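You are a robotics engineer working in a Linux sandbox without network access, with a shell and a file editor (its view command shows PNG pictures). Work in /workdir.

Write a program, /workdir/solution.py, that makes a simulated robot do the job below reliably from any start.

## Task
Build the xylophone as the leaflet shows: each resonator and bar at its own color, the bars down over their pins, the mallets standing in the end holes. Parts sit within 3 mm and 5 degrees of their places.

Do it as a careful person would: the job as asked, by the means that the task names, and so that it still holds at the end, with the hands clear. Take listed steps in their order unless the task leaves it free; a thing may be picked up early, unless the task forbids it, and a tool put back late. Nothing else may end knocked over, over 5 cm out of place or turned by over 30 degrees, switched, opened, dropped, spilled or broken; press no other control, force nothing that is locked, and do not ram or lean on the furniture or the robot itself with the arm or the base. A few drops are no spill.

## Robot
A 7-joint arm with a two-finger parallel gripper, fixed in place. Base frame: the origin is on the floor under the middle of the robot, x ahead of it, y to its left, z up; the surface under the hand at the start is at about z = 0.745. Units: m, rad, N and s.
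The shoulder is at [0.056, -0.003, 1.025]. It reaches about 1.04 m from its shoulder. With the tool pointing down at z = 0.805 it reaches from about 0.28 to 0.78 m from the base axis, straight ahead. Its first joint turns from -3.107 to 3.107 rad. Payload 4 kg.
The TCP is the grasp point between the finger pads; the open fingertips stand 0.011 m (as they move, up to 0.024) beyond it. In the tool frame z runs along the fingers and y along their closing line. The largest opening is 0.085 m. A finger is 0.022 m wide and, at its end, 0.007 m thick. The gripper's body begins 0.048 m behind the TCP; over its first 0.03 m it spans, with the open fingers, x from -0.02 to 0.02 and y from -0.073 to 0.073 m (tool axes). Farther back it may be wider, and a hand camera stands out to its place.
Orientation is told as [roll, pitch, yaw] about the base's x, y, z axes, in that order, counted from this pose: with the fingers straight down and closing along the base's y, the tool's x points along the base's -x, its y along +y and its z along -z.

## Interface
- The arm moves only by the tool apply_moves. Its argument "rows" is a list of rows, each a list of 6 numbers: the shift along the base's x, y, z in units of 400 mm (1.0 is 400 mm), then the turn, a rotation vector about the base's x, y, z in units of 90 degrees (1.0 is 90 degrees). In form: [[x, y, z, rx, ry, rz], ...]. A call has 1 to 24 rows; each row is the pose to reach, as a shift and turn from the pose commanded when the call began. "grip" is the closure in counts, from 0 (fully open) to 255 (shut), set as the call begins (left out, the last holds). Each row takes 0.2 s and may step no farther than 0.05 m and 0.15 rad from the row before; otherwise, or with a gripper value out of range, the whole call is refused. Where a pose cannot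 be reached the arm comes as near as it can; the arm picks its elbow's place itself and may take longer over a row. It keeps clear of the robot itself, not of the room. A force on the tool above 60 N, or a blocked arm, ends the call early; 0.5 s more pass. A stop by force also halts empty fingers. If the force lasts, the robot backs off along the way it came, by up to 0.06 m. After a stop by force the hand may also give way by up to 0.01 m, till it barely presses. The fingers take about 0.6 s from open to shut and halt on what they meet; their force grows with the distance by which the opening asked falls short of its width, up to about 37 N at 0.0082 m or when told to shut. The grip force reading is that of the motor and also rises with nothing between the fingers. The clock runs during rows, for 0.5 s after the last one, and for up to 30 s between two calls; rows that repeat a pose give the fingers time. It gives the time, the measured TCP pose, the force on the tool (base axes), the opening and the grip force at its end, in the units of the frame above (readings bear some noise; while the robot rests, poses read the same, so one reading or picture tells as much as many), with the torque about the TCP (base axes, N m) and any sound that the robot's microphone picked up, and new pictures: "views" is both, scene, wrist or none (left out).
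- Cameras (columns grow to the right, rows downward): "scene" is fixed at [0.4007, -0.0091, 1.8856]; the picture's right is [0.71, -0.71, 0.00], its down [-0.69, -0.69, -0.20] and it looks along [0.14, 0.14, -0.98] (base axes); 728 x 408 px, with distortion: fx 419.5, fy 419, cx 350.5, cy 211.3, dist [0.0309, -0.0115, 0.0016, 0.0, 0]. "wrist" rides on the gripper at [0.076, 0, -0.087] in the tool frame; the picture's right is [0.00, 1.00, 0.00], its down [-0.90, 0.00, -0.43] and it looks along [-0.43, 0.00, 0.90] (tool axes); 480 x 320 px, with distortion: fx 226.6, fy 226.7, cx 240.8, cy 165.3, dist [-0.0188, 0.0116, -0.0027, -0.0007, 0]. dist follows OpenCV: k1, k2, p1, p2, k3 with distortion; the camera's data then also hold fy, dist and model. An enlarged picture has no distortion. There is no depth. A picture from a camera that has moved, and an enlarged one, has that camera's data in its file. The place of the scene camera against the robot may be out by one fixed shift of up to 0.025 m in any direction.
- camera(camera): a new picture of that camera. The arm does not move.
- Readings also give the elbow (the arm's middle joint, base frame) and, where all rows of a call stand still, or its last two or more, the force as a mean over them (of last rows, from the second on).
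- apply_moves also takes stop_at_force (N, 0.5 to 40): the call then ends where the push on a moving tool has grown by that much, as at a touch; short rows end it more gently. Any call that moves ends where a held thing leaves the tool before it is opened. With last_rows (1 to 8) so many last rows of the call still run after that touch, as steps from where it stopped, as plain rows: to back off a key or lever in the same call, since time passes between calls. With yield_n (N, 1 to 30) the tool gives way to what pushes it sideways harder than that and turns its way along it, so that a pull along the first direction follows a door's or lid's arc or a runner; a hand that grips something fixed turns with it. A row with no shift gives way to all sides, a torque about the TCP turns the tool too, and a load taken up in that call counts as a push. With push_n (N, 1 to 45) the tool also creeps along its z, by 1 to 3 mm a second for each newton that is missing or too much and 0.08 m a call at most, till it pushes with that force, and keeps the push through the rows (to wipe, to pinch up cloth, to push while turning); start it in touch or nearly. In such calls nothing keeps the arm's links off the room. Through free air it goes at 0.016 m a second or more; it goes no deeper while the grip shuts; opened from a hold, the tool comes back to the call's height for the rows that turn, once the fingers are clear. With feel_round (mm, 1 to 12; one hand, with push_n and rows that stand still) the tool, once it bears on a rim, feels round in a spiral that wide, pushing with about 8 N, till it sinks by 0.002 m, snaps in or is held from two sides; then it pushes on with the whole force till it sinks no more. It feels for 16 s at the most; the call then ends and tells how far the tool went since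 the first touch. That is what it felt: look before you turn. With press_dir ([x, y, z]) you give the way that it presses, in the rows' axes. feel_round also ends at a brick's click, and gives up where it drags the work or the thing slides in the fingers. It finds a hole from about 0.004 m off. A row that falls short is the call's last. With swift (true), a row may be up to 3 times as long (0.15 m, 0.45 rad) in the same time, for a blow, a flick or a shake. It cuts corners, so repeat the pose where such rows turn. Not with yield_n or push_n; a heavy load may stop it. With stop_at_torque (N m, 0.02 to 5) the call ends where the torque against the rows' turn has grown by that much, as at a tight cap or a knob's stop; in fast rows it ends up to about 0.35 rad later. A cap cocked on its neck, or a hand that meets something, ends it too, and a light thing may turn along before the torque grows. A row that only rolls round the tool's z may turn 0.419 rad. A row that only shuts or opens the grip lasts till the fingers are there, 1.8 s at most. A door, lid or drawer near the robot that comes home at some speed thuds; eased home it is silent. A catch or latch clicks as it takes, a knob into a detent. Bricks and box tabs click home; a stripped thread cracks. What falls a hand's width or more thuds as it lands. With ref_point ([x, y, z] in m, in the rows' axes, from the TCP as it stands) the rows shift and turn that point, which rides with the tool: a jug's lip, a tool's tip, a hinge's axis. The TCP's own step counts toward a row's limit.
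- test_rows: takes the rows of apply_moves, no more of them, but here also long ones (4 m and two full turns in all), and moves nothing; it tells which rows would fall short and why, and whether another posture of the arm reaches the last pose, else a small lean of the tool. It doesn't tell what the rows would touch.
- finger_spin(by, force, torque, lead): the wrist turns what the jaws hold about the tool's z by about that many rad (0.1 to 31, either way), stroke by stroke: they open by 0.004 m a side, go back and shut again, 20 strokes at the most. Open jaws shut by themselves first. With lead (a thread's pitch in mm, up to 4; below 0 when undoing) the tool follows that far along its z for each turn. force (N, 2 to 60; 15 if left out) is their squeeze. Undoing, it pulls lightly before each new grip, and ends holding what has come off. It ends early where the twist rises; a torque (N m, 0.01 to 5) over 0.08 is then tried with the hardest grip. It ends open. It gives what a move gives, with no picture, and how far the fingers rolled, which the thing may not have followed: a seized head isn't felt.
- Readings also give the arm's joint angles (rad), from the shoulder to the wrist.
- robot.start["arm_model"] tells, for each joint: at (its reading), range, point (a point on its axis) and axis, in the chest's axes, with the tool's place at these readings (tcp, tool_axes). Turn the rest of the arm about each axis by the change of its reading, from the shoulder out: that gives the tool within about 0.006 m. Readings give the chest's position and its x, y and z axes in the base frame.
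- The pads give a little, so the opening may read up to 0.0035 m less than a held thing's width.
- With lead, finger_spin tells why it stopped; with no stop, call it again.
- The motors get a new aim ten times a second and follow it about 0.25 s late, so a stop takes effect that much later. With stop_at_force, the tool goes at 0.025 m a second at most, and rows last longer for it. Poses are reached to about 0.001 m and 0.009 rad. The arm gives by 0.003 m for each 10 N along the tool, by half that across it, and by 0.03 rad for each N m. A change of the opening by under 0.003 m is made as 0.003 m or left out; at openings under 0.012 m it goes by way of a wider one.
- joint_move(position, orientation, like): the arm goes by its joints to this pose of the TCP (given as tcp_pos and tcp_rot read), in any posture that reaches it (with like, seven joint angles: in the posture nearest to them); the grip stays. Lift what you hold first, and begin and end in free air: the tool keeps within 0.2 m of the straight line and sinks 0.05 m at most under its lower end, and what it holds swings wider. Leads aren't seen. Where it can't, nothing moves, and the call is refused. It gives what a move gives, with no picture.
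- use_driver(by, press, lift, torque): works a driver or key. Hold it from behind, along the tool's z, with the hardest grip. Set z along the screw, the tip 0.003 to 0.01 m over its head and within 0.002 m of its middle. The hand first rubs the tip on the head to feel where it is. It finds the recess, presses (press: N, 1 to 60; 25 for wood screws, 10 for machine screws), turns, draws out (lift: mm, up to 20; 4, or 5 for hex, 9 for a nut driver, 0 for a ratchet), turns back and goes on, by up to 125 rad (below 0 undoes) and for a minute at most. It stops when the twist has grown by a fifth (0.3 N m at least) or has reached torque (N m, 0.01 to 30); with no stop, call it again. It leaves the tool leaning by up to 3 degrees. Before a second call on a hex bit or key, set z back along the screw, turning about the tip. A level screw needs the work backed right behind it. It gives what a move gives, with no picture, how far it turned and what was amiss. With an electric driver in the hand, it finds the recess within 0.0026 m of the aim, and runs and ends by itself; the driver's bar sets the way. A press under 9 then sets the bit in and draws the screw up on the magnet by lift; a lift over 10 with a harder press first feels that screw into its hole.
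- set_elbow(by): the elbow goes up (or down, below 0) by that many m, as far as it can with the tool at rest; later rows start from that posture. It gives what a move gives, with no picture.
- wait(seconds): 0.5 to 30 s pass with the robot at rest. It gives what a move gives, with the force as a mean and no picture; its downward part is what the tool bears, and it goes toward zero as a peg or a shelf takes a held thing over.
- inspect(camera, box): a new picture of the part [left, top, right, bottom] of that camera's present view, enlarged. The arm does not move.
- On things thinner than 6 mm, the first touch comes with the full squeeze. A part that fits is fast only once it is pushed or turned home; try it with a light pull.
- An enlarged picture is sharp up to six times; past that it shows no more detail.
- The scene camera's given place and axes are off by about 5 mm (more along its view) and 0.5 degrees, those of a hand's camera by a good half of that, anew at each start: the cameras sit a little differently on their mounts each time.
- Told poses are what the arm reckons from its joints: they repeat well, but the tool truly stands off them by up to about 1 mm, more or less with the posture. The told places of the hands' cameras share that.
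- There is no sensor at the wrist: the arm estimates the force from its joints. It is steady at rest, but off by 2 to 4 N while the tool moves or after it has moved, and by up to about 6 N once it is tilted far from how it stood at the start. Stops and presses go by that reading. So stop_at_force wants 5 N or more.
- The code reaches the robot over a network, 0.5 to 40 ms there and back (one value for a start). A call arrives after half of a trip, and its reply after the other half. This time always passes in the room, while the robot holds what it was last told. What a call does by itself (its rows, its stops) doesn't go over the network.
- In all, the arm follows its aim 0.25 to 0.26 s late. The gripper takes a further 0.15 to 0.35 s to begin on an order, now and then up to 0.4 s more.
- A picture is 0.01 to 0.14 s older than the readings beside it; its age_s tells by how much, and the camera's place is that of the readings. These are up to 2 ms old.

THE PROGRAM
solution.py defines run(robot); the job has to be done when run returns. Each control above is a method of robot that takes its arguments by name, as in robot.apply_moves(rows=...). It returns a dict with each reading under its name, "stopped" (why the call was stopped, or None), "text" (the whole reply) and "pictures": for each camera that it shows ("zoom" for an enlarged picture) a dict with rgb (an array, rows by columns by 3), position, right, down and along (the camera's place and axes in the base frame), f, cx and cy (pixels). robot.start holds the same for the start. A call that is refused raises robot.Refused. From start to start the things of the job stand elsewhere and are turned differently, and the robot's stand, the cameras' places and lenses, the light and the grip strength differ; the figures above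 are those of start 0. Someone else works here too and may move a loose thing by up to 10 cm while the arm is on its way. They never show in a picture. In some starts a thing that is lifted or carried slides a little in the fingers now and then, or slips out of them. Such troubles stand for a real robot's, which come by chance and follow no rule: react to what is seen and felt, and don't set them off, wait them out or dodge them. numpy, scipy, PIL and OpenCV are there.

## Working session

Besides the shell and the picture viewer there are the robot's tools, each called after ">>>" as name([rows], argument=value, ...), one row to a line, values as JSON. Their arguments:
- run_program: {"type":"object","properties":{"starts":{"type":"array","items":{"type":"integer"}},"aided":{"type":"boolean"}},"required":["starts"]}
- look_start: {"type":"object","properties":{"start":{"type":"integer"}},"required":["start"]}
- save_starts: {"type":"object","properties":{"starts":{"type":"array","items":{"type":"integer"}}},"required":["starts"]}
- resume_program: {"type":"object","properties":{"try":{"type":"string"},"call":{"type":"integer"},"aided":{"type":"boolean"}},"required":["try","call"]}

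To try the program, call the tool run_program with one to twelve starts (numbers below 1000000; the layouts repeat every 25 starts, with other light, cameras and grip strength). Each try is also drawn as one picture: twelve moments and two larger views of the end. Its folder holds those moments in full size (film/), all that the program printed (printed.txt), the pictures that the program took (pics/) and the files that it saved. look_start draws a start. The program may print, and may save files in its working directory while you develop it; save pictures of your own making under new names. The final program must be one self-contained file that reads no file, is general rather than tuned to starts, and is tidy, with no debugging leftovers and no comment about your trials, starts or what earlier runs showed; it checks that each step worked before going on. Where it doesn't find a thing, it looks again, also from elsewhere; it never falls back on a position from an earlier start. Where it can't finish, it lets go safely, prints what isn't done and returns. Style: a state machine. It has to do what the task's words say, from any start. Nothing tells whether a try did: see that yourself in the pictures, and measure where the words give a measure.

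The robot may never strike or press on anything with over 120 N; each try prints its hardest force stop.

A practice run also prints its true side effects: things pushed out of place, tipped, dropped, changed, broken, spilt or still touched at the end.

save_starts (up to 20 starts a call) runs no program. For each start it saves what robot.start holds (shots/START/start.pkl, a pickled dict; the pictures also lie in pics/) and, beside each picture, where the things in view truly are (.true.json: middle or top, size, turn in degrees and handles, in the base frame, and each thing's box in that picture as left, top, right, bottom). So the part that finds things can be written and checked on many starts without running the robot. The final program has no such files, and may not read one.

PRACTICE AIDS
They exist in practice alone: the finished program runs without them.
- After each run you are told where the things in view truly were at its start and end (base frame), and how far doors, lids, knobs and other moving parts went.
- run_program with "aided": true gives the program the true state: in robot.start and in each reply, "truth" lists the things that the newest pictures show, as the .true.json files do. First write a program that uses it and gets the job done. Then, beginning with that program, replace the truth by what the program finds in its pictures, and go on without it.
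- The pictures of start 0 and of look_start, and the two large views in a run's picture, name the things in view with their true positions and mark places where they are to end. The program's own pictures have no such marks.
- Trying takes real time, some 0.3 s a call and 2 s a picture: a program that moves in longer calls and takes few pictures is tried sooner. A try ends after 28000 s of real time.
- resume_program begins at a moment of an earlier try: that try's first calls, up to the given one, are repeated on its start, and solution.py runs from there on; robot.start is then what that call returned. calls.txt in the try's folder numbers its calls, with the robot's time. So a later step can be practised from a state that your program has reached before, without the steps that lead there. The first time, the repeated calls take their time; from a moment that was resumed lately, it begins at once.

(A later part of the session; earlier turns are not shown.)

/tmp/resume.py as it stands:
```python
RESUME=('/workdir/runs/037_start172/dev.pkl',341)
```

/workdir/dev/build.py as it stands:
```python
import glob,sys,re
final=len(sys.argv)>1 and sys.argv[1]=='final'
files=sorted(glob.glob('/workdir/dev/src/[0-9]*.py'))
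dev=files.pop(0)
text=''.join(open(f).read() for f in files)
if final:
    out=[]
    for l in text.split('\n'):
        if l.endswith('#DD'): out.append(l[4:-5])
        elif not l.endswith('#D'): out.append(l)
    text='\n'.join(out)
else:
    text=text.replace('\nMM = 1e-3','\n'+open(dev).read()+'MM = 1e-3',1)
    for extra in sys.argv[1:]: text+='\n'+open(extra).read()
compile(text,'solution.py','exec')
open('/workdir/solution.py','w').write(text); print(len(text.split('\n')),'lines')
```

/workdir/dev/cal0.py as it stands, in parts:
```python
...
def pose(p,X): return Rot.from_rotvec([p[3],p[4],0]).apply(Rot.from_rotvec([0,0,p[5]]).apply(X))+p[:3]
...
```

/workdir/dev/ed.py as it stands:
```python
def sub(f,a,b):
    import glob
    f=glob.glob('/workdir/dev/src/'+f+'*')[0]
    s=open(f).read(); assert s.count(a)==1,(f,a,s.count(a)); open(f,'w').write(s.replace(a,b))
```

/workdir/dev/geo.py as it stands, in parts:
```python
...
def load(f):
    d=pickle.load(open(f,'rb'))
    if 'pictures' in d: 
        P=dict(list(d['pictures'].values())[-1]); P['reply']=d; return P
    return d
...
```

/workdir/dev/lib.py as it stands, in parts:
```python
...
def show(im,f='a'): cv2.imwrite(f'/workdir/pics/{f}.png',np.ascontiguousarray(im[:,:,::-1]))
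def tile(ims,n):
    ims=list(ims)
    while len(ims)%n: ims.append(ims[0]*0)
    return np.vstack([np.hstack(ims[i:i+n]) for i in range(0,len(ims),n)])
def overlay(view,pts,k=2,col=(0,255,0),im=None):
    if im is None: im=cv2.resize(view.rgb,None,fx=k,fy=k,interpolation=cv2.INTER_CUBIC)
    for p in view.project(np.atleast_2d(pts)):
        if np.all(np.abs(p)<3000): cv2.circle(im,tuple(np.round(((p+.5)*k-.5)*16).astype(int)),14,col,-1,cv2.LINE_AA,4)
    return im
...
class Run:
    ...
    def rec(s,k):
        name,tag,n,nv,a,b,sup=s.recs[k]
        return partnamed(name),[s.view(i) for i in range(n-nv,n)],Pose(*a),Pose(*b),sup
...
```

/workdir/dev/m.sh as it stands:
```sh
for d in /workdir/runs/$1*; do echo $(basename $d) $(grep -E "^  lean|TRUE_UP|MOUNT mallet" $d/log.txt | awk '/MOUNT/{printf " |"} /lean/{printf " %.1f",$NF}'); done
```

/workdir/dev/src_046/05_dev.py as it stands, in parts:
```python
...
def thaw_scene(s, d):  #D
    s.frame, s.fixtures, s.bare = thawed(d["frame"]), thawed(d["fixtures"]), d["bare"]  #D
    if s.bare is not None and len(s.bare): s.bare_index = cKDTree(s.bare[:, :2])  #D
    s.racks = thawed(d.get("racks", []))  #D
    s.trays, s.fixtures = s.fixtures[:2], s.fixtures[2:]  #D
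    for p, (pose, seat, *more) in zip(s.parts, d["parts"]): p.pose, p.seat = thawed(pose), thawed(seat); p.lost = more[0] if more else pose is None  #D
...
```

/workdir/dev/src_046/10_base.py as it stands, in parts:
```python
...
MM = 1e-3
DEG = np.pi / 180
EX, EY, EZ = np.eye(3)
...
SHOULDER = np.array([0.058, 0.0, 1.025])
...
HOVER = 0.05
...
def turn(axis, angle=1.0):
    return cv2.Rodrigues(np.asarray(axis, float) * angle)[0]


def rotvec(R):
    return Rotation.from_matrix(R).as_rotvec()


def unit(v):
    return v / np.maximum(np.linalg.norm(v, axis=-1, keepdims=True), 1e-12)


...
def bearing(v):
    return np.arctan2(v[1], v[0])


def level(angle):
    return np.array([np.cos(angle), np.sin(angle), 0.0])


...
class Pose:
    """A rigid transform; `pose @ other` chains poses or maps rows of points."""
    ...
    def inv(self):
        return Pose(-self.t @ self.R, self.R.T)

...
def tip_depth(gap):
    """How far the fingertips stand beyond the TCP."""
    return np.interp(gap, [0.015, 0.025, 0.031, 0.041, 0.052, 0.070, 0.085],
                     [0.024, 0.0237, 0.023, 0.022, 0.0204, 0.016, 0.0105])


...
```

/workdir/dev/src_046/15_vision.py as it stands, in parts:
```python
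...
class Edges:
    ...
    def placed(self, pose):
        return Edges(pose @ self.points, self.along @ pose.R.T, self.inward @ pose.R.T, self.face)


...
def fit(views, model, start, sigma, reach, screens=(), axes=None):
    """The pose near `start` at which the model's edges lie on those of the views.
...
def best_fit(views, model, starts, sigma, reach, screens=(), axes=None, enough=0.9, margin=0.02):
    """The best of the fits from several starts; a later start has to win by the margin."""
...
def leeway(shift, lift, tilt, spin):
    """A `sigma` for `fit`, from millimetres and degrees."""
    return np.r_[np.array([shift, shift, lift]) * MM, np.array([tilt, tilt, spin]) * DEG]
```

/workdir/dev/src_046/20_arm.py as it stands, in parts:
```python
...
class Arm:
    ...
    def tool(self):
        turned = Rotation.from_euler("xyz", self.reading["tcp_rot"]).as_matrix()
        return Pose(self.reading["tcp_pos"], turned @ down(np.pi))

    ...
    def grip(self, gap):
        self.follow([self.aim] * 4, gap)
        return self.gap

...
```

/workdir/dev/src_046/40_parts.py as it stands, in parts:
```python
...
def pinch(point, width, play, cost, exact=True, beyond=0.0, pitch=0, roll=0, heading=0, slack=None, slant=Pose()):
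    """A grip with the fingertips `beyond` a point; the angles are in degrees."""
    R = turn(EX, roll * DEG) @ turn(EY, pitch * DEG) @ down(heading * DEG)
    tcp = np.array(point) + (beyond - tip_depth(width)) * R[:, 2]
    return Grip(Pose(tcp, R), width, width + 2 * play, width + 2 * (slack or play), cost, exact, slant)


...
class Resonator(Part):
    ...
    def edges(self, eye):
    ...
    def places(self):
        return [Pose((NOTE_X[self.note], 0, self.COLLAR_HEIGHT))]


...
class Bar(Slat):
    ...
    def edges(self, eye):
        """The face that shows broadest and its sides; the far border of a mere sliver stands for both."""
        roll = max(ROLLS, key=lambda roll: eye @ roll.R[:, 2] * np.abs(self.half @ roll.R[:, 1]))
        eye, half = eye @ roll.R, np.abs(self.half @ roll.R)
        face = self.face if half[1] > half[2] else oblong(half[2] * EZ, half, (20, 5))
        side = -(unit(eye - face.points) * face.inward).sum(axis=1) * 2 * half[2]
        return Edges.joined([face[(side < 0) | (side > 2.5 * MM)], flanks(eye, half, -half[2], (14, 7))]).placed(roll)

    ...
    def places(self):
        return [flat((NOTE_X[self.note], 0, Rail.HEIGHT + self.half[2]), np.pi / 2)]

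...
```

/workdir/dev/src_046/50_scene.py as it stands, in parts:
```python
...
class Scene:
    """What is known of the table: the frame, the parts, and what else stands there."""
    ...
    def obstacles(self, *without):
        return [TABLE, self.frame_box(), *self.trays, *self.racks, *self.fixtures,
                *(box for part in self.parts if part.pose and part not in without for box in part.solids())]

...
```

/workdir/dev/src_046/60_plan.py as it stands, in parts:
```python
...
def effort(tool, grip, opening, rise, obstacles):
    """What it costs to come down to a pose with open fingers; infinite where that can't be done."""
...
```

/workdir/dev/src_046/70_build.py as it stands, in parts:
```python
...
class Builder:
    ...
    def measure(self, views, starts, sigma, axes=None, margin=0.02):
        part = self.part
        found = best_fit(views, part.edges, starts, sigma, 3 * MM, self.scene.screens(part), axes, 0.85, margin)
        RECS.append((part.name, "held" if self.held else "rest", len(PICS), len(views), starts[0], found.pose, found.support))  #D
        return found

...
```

```bash
cd /workdir/dev && python3 q.py 046 | cut -c1-165; ./m.sh 046; grep -l Traceback /workdir/runs/046*/log.txt; ls /workdir/runs/046_start205/film | tail -5
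```

```text
== 046_start200 The xylophone is built.
   509s #296 DRAG blue bar
   #296 DRAG blue bar | stop force [-0.3, 1.1, 1.1] [1.0, 0.0, 7.0] 
     search blue bar 0.93 199 0.93 <737.0 444.8 759.5 y89.3 t97.9>
   561s #312 DRAG blue bar
   #312 DRAG blue bar | stop force [-1.0, 1.3, 0.6] [0.7, -0.1, 9.3] 
     search blue bar 0.93 165 0.93 <742.7 426.0 757.5 y88.4 t86.2>
   608s #329 SET_ blue bar
   641s #345 SET_ blue bar
   #411 MOUN mall | held 0.90 74 [-0.0, 0.2, 0.3] [0.4, 2.7, -0.0]
   low: aside 0.69 (#134) above 0.68 (#37) frame 0.76 (#438) held 0.83 (#361) check 0.86 (#133)
== 046_start201 The xylophone is built.
   #73 MOUN yell reso | stop force [-1.9, 1.0, 2.4] [-0.1, 0.3, 0.7] 
   low: aside 0.72 (#133) above 0.66 (#135) frame 0.69 (#354) held 0.8 (#73) check 0.85 (#117)
== 046_start202 The xylophone is built.
   521s #304 SET_ blue bar
   #304 SET_ blue bar | held 0.57 67 [-3.0, 0.4, 0.7] [0.6, -4.2, -1.2]
   low: aside 0.74 (#102) above 0.7 (#37) frame 0.7 (#388) held 0.57 (#304) check 0.84 (#133)
== 046_start203 The xylophone is built.
     search yellow resonator 0.49 210 0.49 <586.7 -317.1 818.8 y-90.1 t1.1>
   #215 APPR red bar | SETBACK red bar the part is not where it was
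     search red bar 0.84 187 0.84 <496.6 302.8 762.0 y91.6 t1.8>
   446s #237 SET_ red bar
   low: aside 0.69 (#156) above 0.0 (#215) frame 0.65 (#409) held 0.8 (#95) check 0.69 (#122)
== 046_start205 The xylophone is built.
   #72 PICK yell reso | stop topped in row 6: the held thing left the tool; the commanded pose i [-0.4, -2.0, 0.7] [-0.2, -0.0, 0.9] 
   #72 PICK yell reso | SETBACK yellow resonator the arm was stopped on its way
     search yellow resonator 0.89 208 0.89 <544.6 -313.5 819.8 y-0.0 t0.3>
   #163 MOUN purp reso | stop force [0.2, -0.5, 1.5] [0.4, -0.4, 26.8] 
   #204 MOUN pin rail | stop force [-1.4, -0.8, 0.8] [-0.1, -0.2, 4.1] 
   #228 MOUN pin rail | held 0.82 63 [-1.7, 0.2, 3.7] [-0.6, 3.2, -0.1]
   #228 MOUN pin rail | stop force [0.5, -1.6, 1.9] [0.1, -0.3, 4.9] 
   #272 MOUN oran bar | held 0.42 69 [0.0, 0.5, 3.2] [-0.5, 13.0, -1.5]
   #272 MOUN oran bar | stop force [-1.0, -1.4, 1.4] [-0.4, 0.3, 14.2] 
   #272 MOUN oran bar | held 0.40 73 [-2.4, 0.4, 1.3] [0.2, 8.4, 0.2]
   #272 MOUN oran bar | SETBACK orange bar the part is not in the fingers as it was
   #285 MOUN oran bar | SETBACK orange bar the part is not in the fingers as it was
   500s #290 SET_ oran bar
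   550s #302 DRAG oran bar
   #302 DRAG oran bar | SETBACK orange bar there is no way to grip the part
     search orange bar 0.97 212 0.82 <405.0 -48.3 751.6 y123.4 t4.8>
   ... 5 more
   low: aside 0.4 (#296) above 0.72 (#91) frame 0.69 (#517) held 0.37 (#285) check 0.79 (#118)
== 046_start206 The xylophone is built.
   201s #95 SET_ gree reso
   #151 CHEC blue reso | check 0.90 54 <2.3 0.1 1.6 y0.0 t0.2>
   #190 APPR pin rail | path 9 room -0.68 top 1.04
   #213 MOUN pin rail | held 0.94 65 [1.6, -0.1, -3.7] [0.6, -2.1, 0.3]
   #304 MOUN teal bar | held 0.94 62 [-0.3, -0.0, 2.9] [-0.0, 0.3, 0.2]
   #351 MOUN pink bar | stop topped in row 20: the held thing left the tool; the commanded pose  [0.0, 0.3, 1.8] [0.2, -0.1, 0.2] 
   #351 MOUN pink bar | SETBACK pink bar the arm was stopped on its way
     search pink bar 0.98 231 0.98 <599.8 -98.4 852.5 y177.4 t1.1>
   low: aside 0.68 (#82) above 0.57 (#346) frame 0.52 (#356) held 0.81 (#58) check 0.83 (#167)
== 046_start208 The xylophone is built.
   #41 MOUN red reso | stop topped in row 3: the held thing left the tool; the commanded pose i [-0.1, -0.7, 1.8] [-53.3, -434.3, 10.5] 
   #41 MOUN red reso | SETBACK red resonator the arm was stopped on its way
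     search red resonator 0.85 214 0.85 <486.4 -364.6 835.4 y0.0 t0.2>
   #211 LOCA pin rail | doubt mallet 0.37 48 <0.3 -0.1 -0.0 y0.0 t0.5>
   #218 MOUN pin rail | stop force [-0.9, 1.5, 2.7] [0.0, -0.0, 1.7] 
   #287 MOUN gree bar | held 0.90 67 [0.3, 0.0, 3.5] [-0.0, 0.1, 0.2]
   567s #328 SET_ blue bar
   #342 MOUN blue bar | held 0.97 66 [-0.1, -0.0, 3.1] [-0.1, 0.0, 0.1]
   #358 MOUN purp bar | stop topped in row 7: the held thing left the tool; the commanded pose i [0.2, 2.0, 0.6] [-26.2, 278.8, 4.0] 
   #358 MOUN purp bar | SETBACK purple bar the arm was stopped on its way
     search purple bar 0.91 213 0.91 <525.5 222.0 761.8 y138.3 t0.2>
   low: aside 0.68 (#155) above 0.57 (#337) frame 0.76 (#428) held 0.7 (#328) check 0.89 (#138)
== 046_start209 The xylophone is built.
   low: aside 0.68 (#131) above 0.57 (#314) frame 0.77 (#357) held 0.86 (#87) check 0.87 (#181)
== 046_start212 The xylophone is built.
   130s #57 SET_ oran reso
   #77 CHEC oran reso | check 0.83 54 <2.3 0.1 2.3 y-0.0 t0.0>
   #158 CHEC purp reso | check 0.80 54 <2.3 0.1 2.0 y0.0 t0.0>
   #202 PICK pin rail | stop topped in row 6: the held thing left the tool; the commanded pose i [1.4, 0.5, -1.1] [0.1, 0.2, -0.1] 
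   #202 PICK pin rail | SETBACK pin rail the arm was stopped on its way
     search pin rail 0.82 433 0.82 <29.4 -695.9 772.5 y136.4 t0.5>
   #227 MOUN pin rail | stop force [-0.5, 1.3, 1.2] [0.0, -0.3, 2.6] 
   low: aside 0.62 (#144) above 0.57 (#322) frame 0.74 (#426) held 0.7 (#343) check 0.79 (#108)
== 046_start215 The xylophone is built.
   #376 MOUN mall | held 0.94 72 [-0.3, 0.1, 1.0] [3.0, 1.2, 0.6]
   low: aside 0.65 (#84) above 0.55 (#371) frame 0.61 (#368) held 0.76 (#347) check 0.85 (#117)
== 046_start216 The xylophone is built.
   #125 MOUN blue reso | stop topped in row 4: the held thing left the tool; the commanded pose i [-2.4, -0.7, -1.5] [-45.2, -165.0, 39.9] 
   #125 MOUN blue reso | SETBACK blue resonator the arm was stopped on its way
     search blue resonator 0.61 180 0.61 <595.4 -252.1 755.3 y-180.0 t179.6>
   298s #147 SET_ blue reso
   352s #167 SET_ blue reso
   #199 MOUN purp reso | held 0.92 72 [0.3, 0.0, 4.3] [0.2, -0.0, -0.0]
   #260 MOUN pin rail | held 0.91 65 [-2.8, -0.1, 8.1] [0.2, 5.9, 0.2]
   #279 PICK red bar | stop topped in row 6: the held thing left the tool; the commanded pose i [-1.0, -0.2, -1.2] [0.5, -0.1, -0.1] 
   #279 PICK red bar | SETBACK red bar the arm was stopped on its way
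     search red bar 0.93 204 0.93 <477.2 332.3 761.2 y92.1 t2.3>
   #350 MOUN gree bar | stop topped in row 5: the held thing left the tool; the commanded pose i [-0.9, 0.4, -1.5] [-25.5, 270.2, 4.4] 
   #350 MOUN gree bar | SETBACK green bar the arm was stopped on its way
     search green bar 0.88 220 0.88 <554.6 331.9 761.4 y89.3 t9.6>
   693s #372 SET_ gree bar
   #386 MOUN gree bar | stop topped in row 1: the held thing left the tool; the commanded pose i [-1.3, 0.3, -1.7] [-177.0, -29.1, -84.3] 
   #386 MOUN gree bar | SETBACK green bar the arm was stopped on its way
   ... 1 more
   low: aside 0.45 (#154) above 0.57 (#439) frame 0.76 (#504) held 0.8 (#242) check 0.86 (#252)
== 046_start249 The xylophone is built.
   380s #195 SET_ pin rail
   415s #211 SET_ pin rail
   low: aside 0.72 (#102) above 0.73 (#53) frame 0.7 (#394) held 0.7 (#195) check 0.87 (#50)
07_441s.png
08_610s.png
09_756s.png
10_990s.png
11_1067s.pngbash: ./m.sh: Permission denied
```

```bash
cd /workdir/dev && bash m.sh 046; cd /workdir/runs/046_start205 && awk '/#26[0-9] LOCATE orange/{f=1} /LOCATE yellow bar/{if(f)exit} f' log.txt | grep -v "elbow" | cut -c1-150 | head -75
```

```text
046_start200 | 6.7 8.4 9.1 7.1 1.2 | 3.2
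046_start201 | 2.5 | 1.9
046_start202 | 6.8 5.8 6.9 4.0 | 3.8
046_start203 | 6.6 9.7 2.6 | 5.1 7.7 2.5
046_start205 | 6.4 6.4 2.5 | 6.2 6.8 8.8 4.8 5.0 9.6 4.8 6.2 4.7
046_start206 | 0.7 | 0.3
046_start208 | 2.9 | 3.6
046_start209 | 8.1 7.3 6.1 4.4 5.1 5.3 4.3 | 6.3
046_start212 | 6.4 7.6 4.5 1.1 | 1.8
046_start215 | 5.7 7.9 2.1 | 10.2 2.6
046_start216 | 5.2 2.7 | 3.8
046_start249 | 1.0 | 3.7
457 #265 LOCATE orange bar
  aside 0.99 85 <-0.5 0.1 -1.1 y0.0 t1.5>
461 #267 APPROACH orange bar
  plan 3.36 <0.0 0.0 24.4 y0.0 t180.0> seat tool <620.1 326.1 836.5 y91.3 t180.0> 91.29
  above 0.86 0.94 68 <0.3 -0.9 -0.6 y-0.1 t0.0> <621.0 326.5 761.6 y91.2 t0.0>
463 #269 PICK orange bar
  gripped 25.90 17.10 [0.2, -0.5, -0.6] [-1.9, -1.6, 1.2]
469 #272 MOUNT orange bar
  frame 0.92 205 <0.2 0.2 -0.0 y-0.1 t0.0>
  held 0.42 69 [0.0, 0.5, 3.2] [-0.5, 13.0, -1.5]
  frame 0.99 137 <-0.1 0.3 -0.2 y-0.0 t0.0>
  held 0.41 69 [-0.2, 0.1, -0.8] [-0.0, 1.1, -0.3]
    line [-0.3, -0.4, -2.0] [-4.1, 13.0, -4.6]
    line [0.3, -0.2, -0.9] [-0.5, 0.8, -1.5]
  stop stopped in row 9: the force on the tool changed by as much as was asked; the commanded pose now lies on the row's line, as far along as the too
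  lowered [-0.9, 0.1, 15.2] [-0.6, -1.4, -0.3] [-1.0, -1.4, 1.4] 25.90
  frame 0.96 138 <-0.2 -0.5 0.2 y-0.0 t0.0>
  held 0.40 73 [-2.4, 0.4, 1.3] [0.2, 8.4, 0.2]
  frame 0.96 117 <0.1 0.2 -0.2 y-0.0 t0.0>
  held 0.39 73 [0.0, 0.0, 0.1] [-0.1, 0.0, 0.1]
SETBACK orange bar the part is not in the fingers as it was 
489 #282 RECOVER orange bar
494 #285 MOUNT orange bar
  frame 0.98 130 <-0.0 -0.1 -0.0 y0.1 t0.0>
  held 0.37 73 [0.0, -0.0, 0.2] [0.1, 0.1, 0.1]
SETBACK orange bar the part is not in the fingers as it was 
495 #287 RECOVER orange bar
500 #290 SET_DOWN orange bar
  held 0.38 73 [0.1, -0.0, 0.1] [0.0, -0.0, 0.0]
  set down <0.8 0.0 -10.4 y-0.1 t0.0> [-0.4, -0.9, 1.2]
515 #296 LOCATE orange bar
  aside 0.47 65 <-14.3 1.9 0.9 y-1.4 t3.0>
  aside 0.41 150 <-1.1 1.0 7.8 y-1.5 t0.8>
  aside 0.40 220 <-3.1 1.0 7.8 y-1.5 t0.2>
550 #302 MAKE_ROOM orange bar
550 #302 DRAG orange bar
SETBACK orange bar there is no way to grip the part 
550 #302 RECOVER orange bar
569 #305 REVIEW orange bar
  frame 0.97 242 <-0.1 0.0 0.1 y0.1 t0.0>
  frame 0.98 290 <-0.2 0.2 -0.1 y0.0 t0.0>
574 #309 SEARCH orange bar
  search orange bar 0.97 212 0.82 <405.0 -48.3 751.6 y123.4 t4.8>
582 #315 CHOOSE orange bar
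```

```bash
cd /workdir/dev && Q=1 python3 - <<'EOF'
from lib import *
R=Run('046_start205')
ks=[k for k,r in enumerate(R.recs) if r[0]=='orange bar' and r[1]=='held']
ims=[]
for k in ks[:6]:
    part,views,a,b,sup=R.rec(k); v=views[-1]
    e=part.edges(b.inv@v.camera.t).placed(b)
    ims.append(cv2.resize(overlay(v,e.points,k=1),(480,320)))
    # wide search
    best=[]
    for pitch in range(-45,46,5):
      for x in (-6,0,6):
        for z in (0,4,8):
            expected=a; closing=v.tool.R[:,1]; sag=unit(closing[2]*closing-EZ)
            pads=Pose(v.tool@(tip_depth(.026)*EZ),np.column_stack([np.cross(closing,sag),closing,sag]))
            s=pads@Pose((x*MM,0,z*MM),turn(EY,pitch*DEG))@pads.inv@expected
            f=fit([v],part.edges,s,np.r_[0.5*MM,1*MM,2.5*MM,2*DEG,3*DEG,1.5*DEG],3*MM,(),pads.R)
            best.append((round(f.support,2),pitch,x,z,f.count))
    print(k,round(sup,2),sorted(best)[::-1][:5])
show(tile(ims,3))
EOF
```

```text
81 0.42 [(np.float32(0.44), 5, -6, 0, 67), (np.float32(0.42), 15, 0, 4, 69), (np.float32(0.41), 15, 6, 0, 60), (np.float32(0.41), 15, 0, 0, 68), (np.float32(0.39), 10, 6, 8, 66)]
82 0.41 [(np.float32(0.45), 45, 6, 8, 77), (np.float32(0.43), 45, -6, 0, 77), (np.float32(0.42), 0, 6, 0, 60), (np.float32(0.42), 0, -6, 8, 66), (np.float32(0.42), -5, 6, 8, 59)]
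83 0.4 [(np.float32(0.39), 40, 0, 8, 75), (np.float32(0.39), 10, 0, 0, 75), (np.float32(0.39), 10, -6, 4, 73), (np.float32(0.39), 5, -6, 4, 73), (np.float32(0.38), 5, 6, 0, 68)]
84 0.39 [(np.float32(0.39), 0, 0, 0, 73), (np.float32(0.38), 0, -6, 0, 72), (np.float32(0.36), 0, 0, 4, 72), (np.float32(0.35), -5, 6, 4, 73), (np.float32(0.33), 0, 6, 0, 73)]
85 0.37 [(np.float32(0.38), 0, 6, 0, 73), (np.float32(0.38), 0, -6, 0, 72), (np.float32(0.37), 0, 0, 0, 73), (np.float32(0.35), -5, 6, 4, 73), (np.float32(0.34), 0, 0, 4, 72)]
86 0.38 [(np.float32(0.38), 0, 0, 0, 73), (np.float32(0.37), -5, 6, 4, 73), (np.float32(0.35), 0, 6, 0, 73), (np.float32(0.35), 0, 0, 4, 72), (np.float32(0.35), 0, -6, 0, 72)]
```

View /workdir/pics/a.png

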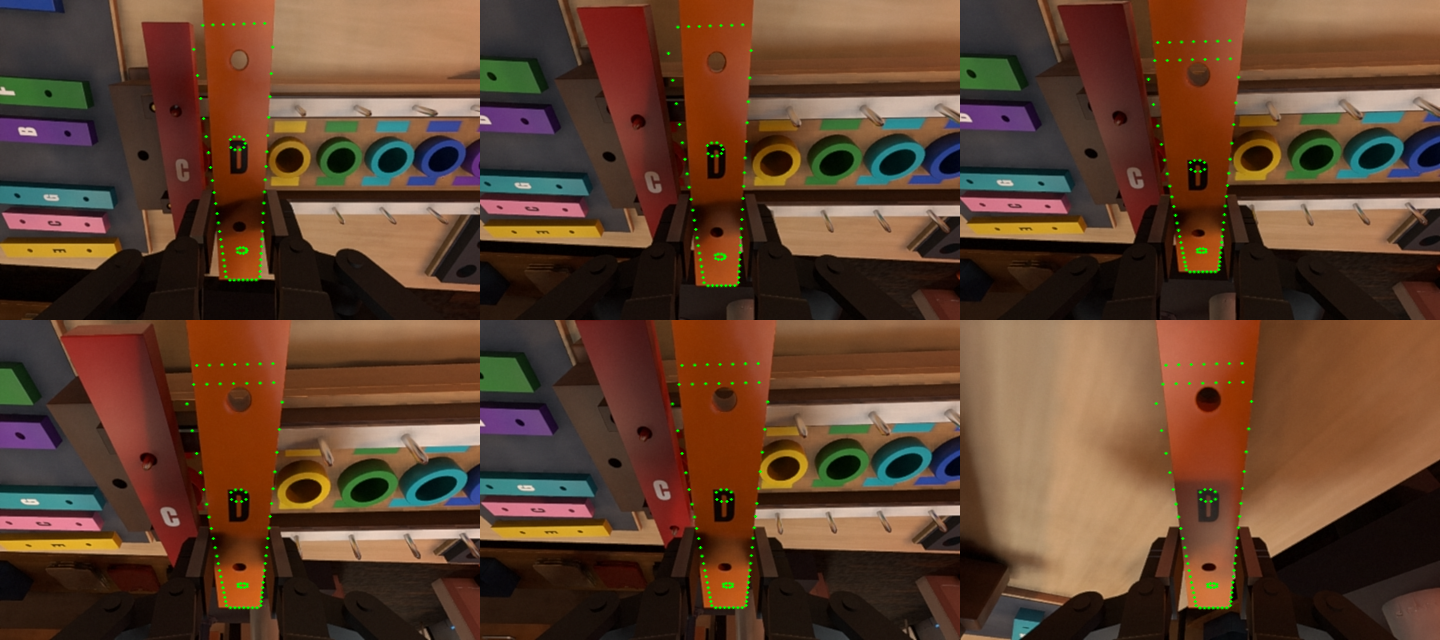

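```bash
cd /workdir/dev && cat /workdir/runs/04[3-6]*/log.txt | awk '$2 ~ /^#/ {st=$3; nm=$NF} $1=="held"{k=st" "nm; b=int($2*10); c[k" "b]++} END{for(k in c) print k, c[k]}' | sort | awk '{k=$1" "$2; s[k]=s[k]" "$3":"$4} END{for(k in s) print k, s[k]}' | sort
Q=1 python3 - <<'EOF'
from ed import sub
sub('70', '''                        key=lambda slide: np.linalg.norm(np.multiply(slide, (3, 0.5, 1))))
''', '''                        key=lambda slide: np.linalg.norm(np.multiply(slide, (3, 0.5, 1))))
        slides += [(side * x, 0, 0) for x in range(14, 70, 4) for side in (-1, 1) if isinstance(self.part, Slat)]
''')
sub('70', "(0.4 if self.transfer.seat else 0.3)", "(0.5 if self.transfer.seat else 0.3)")
EOF
Q=1 python3 - <<'EOF'
from lib import *
R=Run('046_start205')
ks=[k for k,r in enumerate(R.recs) if r[0]=='orange bar' and r[1]=='held']
part,views,a,b,sup=R.rec(ks[0]); v=views[-1]
closing=v.tool.R[:,1]; sag=unit(closing[2]*closing-EZ)
pads=Pose(v.tool@(tip_depth(.026)*EZ),np.column_stack([np.cross(closing,sag),closing,sag]))
for x in [s*x for x in range(14,70,4) for s in (-1,1)]:
    f=fit([v],part.edges,pads@Pose((x*MM,0,0))@pads.inv@a,np.r_[0.5*MM,1*MM,2.5*MM,2*DEG,3*DEG,1.5*DEG],3*MM,(),pads.R)
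    if f.support>.45: print(x,round(f.support,2),f.count,((a.inv@f.pose).t/MM).round(1),(rotvec((a.inv@f.pose).R)/DEG).round(1))
EOF
```

```text
MOUNT bar  10:24 3:2 4:3 7:6 8:85 9:269
MOUNT mallet  10:1 7:5 8:23 9:73
MOUNT rail  7:1 8:62 9:39
MOUNT resonator  10:4 7:3 8:168 9:217
SET_DOWN bar  10:1 3:2 4:1 5:1 7:1 8:1 9:6
SET_DOWN rail  7:5 8:1
SET_DOWN resonator  10:2 6:1 8:5 9:2
-14 0.47 58 [-14.   -0.1  -0.2] [ 0.   0.1 -0. ]
-18 0.56 59 [-17.8  -0.2  -1.2] [ 0.1 -0.7  0. ]
26 0.73 52 [26.1 -0.1 -1.1] [-0.  -1.4 -0. ]
30 0.91 46 [30.1 -0.1 -0.4] [-0.   0.2  0. ]
34 0.71 49 [34.  -0.3  0.6] [-0.1  1.6  0.2]
-54 0.47 47 [-54.1  -0.2  -0.4] [ 0.1 -0.3  0.1]
66 0.57 39 [66.  -0.1 -0.3] [ 0.1 -0.1  0.1]
```

```bash
cd /workdir/dev && Q=1 python3 - <<'EOF'
from ed import sub
sub('70', '''        slides += [(side * x, 0, 0) for x in range(14, 70, 4) for side in (-1, 1) if isinstance(self.part, Slat)]
''', '')
sub('70', '''        found = self.measure([view], starts, sigma, pads.R, margin=0.08)
''', '''        found = self.measure([view], starts, sigma, pads.R, margin=0.08)
        if found.support < 0.65 and isinstance(self.part, Slat):
            along = [expected @ Pose(x * MM * EX) for x in sorted(range(-68, 69, 4), key=abs)]
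            moved = self.measure([view], along, leeway(3, 0.5, 0.5, 1))
            found = moved if moved.support > found.support + 0.2 else found
''')
sub('70', '''        """Measures how the part sits in the fingers; it is likeliest to have slid downward."""
''', '''        """Measures how the part sits in the fingers.

        It is likeliest to have slid downward; a long part may also have been gripped elsewhere along it.
        """
''')
EOF
Q=1 python3 - <<'EOF'
from lib import *
for d in sorted(glob.glob('/workdir/runs/04[4-6]_*')):
    R=Run(os.path.basename(d))
    for k,r in enumerate(R.recs):
        if r[1]=='held' and r[6]<.65 and ('bar' in r[0] or 'rail' in r[0]):
            part,views,a,b,sup=R.rec(k)
            f=best_fit(views,part.edges,[a@Pose(x*MM*EX) for x in sorted(range(-68,69,4),key=abs)],leeway(3,.5,.5,1),3*MM,(),None,.85,.02)
            print(d[14:],k,r[0],round(sup,2),'->',round(f.support,2),f.count,((a.inv@f.pose).t/MM).round(1),(rotvec((a.inv@f.pose).R)/DEG).round(1))
EOF
```

```text
044_start157 101 blue bar 0.4 -> 0.29 50 [ 1.2  0.7 -0.3] [0.1 0.1 0.1]
045_start111 120 pink bar 0.36 -> 0.19 51 [-0.5 -0.7  0. ] [0. 0. 0.]
046_start202 102 blue bar 0.57 -> 0.41 67 [ 0.  -0.6 -0. ] [ 0.  -0.1  0.4]
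046_start205 81 orange bar 0.42 -> 0.93 46 [30.6 -0.1 -0.1] [-0.   0.2  0. ]
046_start205 82 orange bar 0.41 -> 0.45 37 [65. -0. -0.] [ 0.  -0.1 -0.1]
046_start205 83 orange bar 0.4 -> 0.34 56 [27.1  0.1  0. ] [-0.   0.1 -0.7]
046_start205 84 orange bar 0.39 -> 0.41 37 [69.5 -0.1 -0.1] [ 0.  -0.1 -0.1]
046_start205 85 orange bar 0.37 -> 0.44 38 [68.3 -0.  -0. ] [ 0.  -0.1 -0.2]
046_start205 86 orange bar 0.38 -> 0.47 39 [65. -0. -0.] [ 0.   0.  -0.2]
```

```bash
cd /workdir/dev && tail -22 /workdir/runs/046_start209/log.txt | cut -c1-130; cat res.sh; Q=1 python3 - <<'EOF'
from lib import *
for d in sorted(glob.glob('/workdir/runs/04[4-6]_*')):
    sn=pickle.load(open(d+'/dev.pkl','rb'))['snaps']; k=max(k for k in sn if k!='start'); s=Scene(); thaw_scene(s,sn[k]); out=[]
    for part in s.steps[-1]:
        place=min((s.frame@p.t for p in part.places()),key=lambda p:np.linalg.norm(p-part.pose.t)); row=[]
        for angles in ((0,),(0,8,16)):
            ok=0
            for b in range(0,180,15):
                tips=[a*np.cross(level(bearing(place-SHOULDER)),EZ) for a in angles]
                gs=[pinch(place,2*part.HEAD,.015,0,True,.008,t[1],t[0],b+side) for t,side in product(tips,(-90,90))]
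                ok+=min(effort(g.pose,g,g.opening,HOVER,s.obstacles(part)) for g in gs)<np.inf
            row.append(ok)
        out.append(row)
    if out!=[[12,12],[12,12]]: print(d[14:],out)
EOF
```

```text
  plan 6.55 <5.6 0.0 12.5 y0.0 t156.0> seat tool <672.0 -458.1 998.2 y104.3 t155.6> 104.68
  above 0.78 0.77 76 <0.1 0.1 -0.2 y0.0 t0.1> <675.2 -463.0 935.6 y-0.0 t1.5>
674 #388 PICK mallet
  gripped 24.80 37.30 [-0.2, 0.6, 0.0] [2.7, -0.6, 0.0]
681 #391 MOUNT mallet
  frame 0.91 53 <-0.1 0.4 -0.1 y0.2 t0.0>
  held 0.90 78 [0.3, 0.1, 0.9] [0.0, -0.2, -0.0]
  frame 0.85 49 <-0.1 0.1 -0.2 y0.0 t0.0>
  held 0.89 78 [-0.0, -0.1, 0.0] [0.0, -0.0, -0.0]
    line [-0.2, 0.4, -0.6] [0.5, -0.8, -0.0]
  lowered [-0.3, 0.5, 1.6] [-0.5, -0.7, -0.0] [0.0, -0.7, 3.1] 24.80
699 #399 CHECK mallet
  frame 0.80 47 <-0.4 0.2 -0.1 y0.0 t0.0>
  check 0.97 60 <5.2 3.6 0.6 y-0.0 t2.0>
699 #400 TRUE_UP mallet
  lean [-1.0, -6.2, 0.0] 6.31
699 #400 CHOOSE mallet
699 #400 REVIEW mallet
  frame 0.92 55 <0.5 -0.5 0.1 y-0.1 t0.0>
  frame 0.84 55 <0.2 -0.1 0.3 y-0.0 t0.0>
706 #404 CHOOSE mallet
706 #404 PARK None
#!/bin/bash
# res.sh RUN CALL [extra]
d=$(ls -d /workdir/runs/$1*); echo "RESUME=('$d/dev.pkl',$2)" > /tmp/resume.py; shift; shift
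cd /workdir/dev; python3 build.py /tmp/resume.py "$@"; echo $d
046_start209 [[np.int64(12), np.int64(12)], [0, np.int64(12)]]
```

```bash
cd /workdir/dev && Q=1 python3 - <<'EOF'
from ed import sub
sub('70', '''        grips = [pinch(place + foot, 2 * part.HEAD, 0.015, 0, beyond=0.008, heading=bearing(lean) / DEG + side)
                 for side in (-90, 90)]
        costs = [effort(grip.pose, grip, grip.opening, HOVER, self.scene.obstacles(part)) for grip in grips]
''', '''        roll, pitch, _ = np.cross(level(bearing(place - SHOULDER)), EZ)
        grips = [pinch(place + foot, 2 * part.HEAD, 0.015, outward, False, 0.008, outward * pitch, outward * roll,
                       bearing(lean) / DEG + side) for outward, side in product((0, 8, 16, 24), (-90, 90))]
        obstacles = self.scene.obstacles(part)
        costs = [grip.cost + effort(grip.pose, grip, grip.opening, HOVER, obstacles) for grip in grips]
''')
EOF
grep -n "LOCATE mallet" /workdir/runs/046_start209/log.txt; bash res.sh 046_start209 384
```

```text
377:561 #331 LOCATE mallet
427:656 #382 LOCATE mallet
2402 lines
/workdir/runs/046_start209
```

```bash
cd /workdir/dev && bash res.sh 046_start209 382
```

```text
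2402 lines
/workdir/runs/046_start209
```

>>> resume_program(try="046_start209", call=382)

```text
start 209: the program ran to its end; ended at 734 s after 37 calls; force stops 0; side effects: none; picture: runs/047_start209/film.png
truly, at the start (base frame, m): xylophone frame middle [0.631, -0.156, 0.793], turned -88.0 degrees; red resonator middle [0.536, -0.463, 0.795], turned -90.0 degrees; red xylophone bar middle [0.527, 0.179, 0.761], turned -1.0 degrees; orange resonator middle [0.494, -0.356, 0.781], turned 76.0 degrees; orange xylophone bar middle [0.653, 0.169, 0.761], turned -1.0 degrees; yellow resonator middle [0.594, -0.463, 0.787], turned -90.0 degrees; yellow xylophone bar middle [0.401, 0.173, 0.761], turned -1.0 degrees; green resonator middle [0.42, -0.407, 0.785], turned -90.0 degrees; green xylophone bar middle [0.611, 0.178, 0.761], turned -1.0 degrees; teal resonator middle [0.478, -0.463, 0.781], turned -90.0 degrees; teal xylophone bar middle [0.485, 0.171, 0.761], turned -1.0 degrees; blue resonator middle [0.594, -0.407, 0.778], turned -90.0 degrees; blue xylophone bar middle [0.695, 0.176, 0.761], turned -1.0 degrees; purple resonator middle [0.42, -0.463, 0.776], turned -90.0 degrees; purple xylophone bar middle [0.569, 0.17, 0.761], turned -1.0 degrees; pink resonator middle [0.536, -0.407, 0.774], turned -90.0 degrees
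truly, at the end (base frame, m): xylophone frame middle [0.631, -0.156, 0.793], turned -88.0 degrees; red resonator middle [0.627, -0.016, 0.801], turned -43.0 degrees; red xylophone bar middle [0.628, -0.016, 0.853], turned -88.0 degrees; orange resonator middle [0.628, -0.057, 0.805], turned 63.0 degrees; orange xylophone bar middle [0.628, -0.056, 0.853], turned -88.0 degrees; yellow resonator middle [0.63, -0.096, 0.809], turned -102.0 degrees; yellow xylophone bar middle [0.629, -0.096, 0.853], turned -88.0 degrees; green resonator middle [0.63, -0.137, 0.811], turned -103.0 degrees; green xylophone bar middle [0.631, -0.137, 0.853], turned -88.0 degrees; teal resonator middle [0.631, -0.176, 0.815], turned -103.0 degrees; teal xylophone bar middle [0.632, -0.176, 0.853], turned -88.0 degrees; blue resonator middle [0.633, -0.215, 0.818], turned 168.0 degrees; blue xylophone bar middle [0.633, -0.216, 0.853], turned -88.0 degrees; purple resonator middle [0.634, -0.257, 0.82], turned -103.0 degrees; purple xylophone bar middle [0.634, -0.256, 0.853], turned -88.0 degrees; pink resonator middle [0.635, -0.296, 0.821], turned -148.0 degrees
The xylophone is built.
```

```bash
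cd /workdir/dev && python3 build.py; bash m.sh 047; python3 q.py 047; cd /workdir/runs && python3 - <<'EOF'
from PIL import Image
im=Image.open('046_start200/film.png'); print(im.size)
import glob
print([ (f.split('/')[-1],Image.open(f).size) for f in sorted(glob.glob('046_start200/film/*'))][-3:])
EOF
```

```text
2400 lines
047_start209 | 8.4 5.1 2.0
== 047_start209 The xylophone is built.
   low: aside 0.79 (#382) above 0.78 (#386) frame 0.74 (#405) held 0.89 (#391) check 0.96 (#411)
(1280, 1000)
[('09_561s.png', (640, 400)), ('10_776s.png', (640, 400)), ('11_865s.png', (640, 400))]
```

View /workdir/runs/047_start209/film.png

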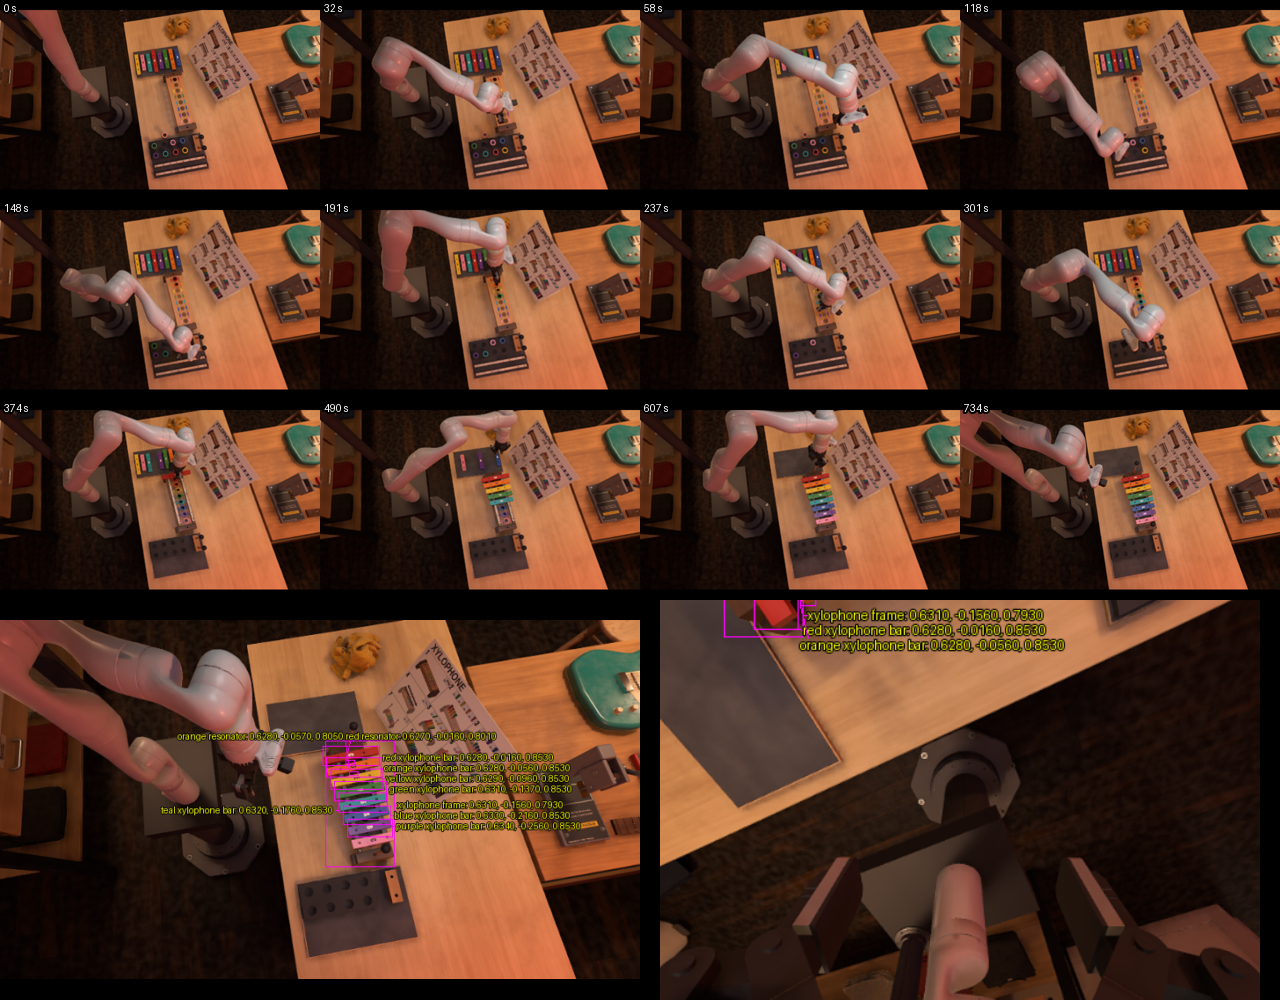

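```bash
cd /workdir/dev && python3 build.py && rm -rf src_048 && cp -r src src_048
```

```text
2400 lines
```

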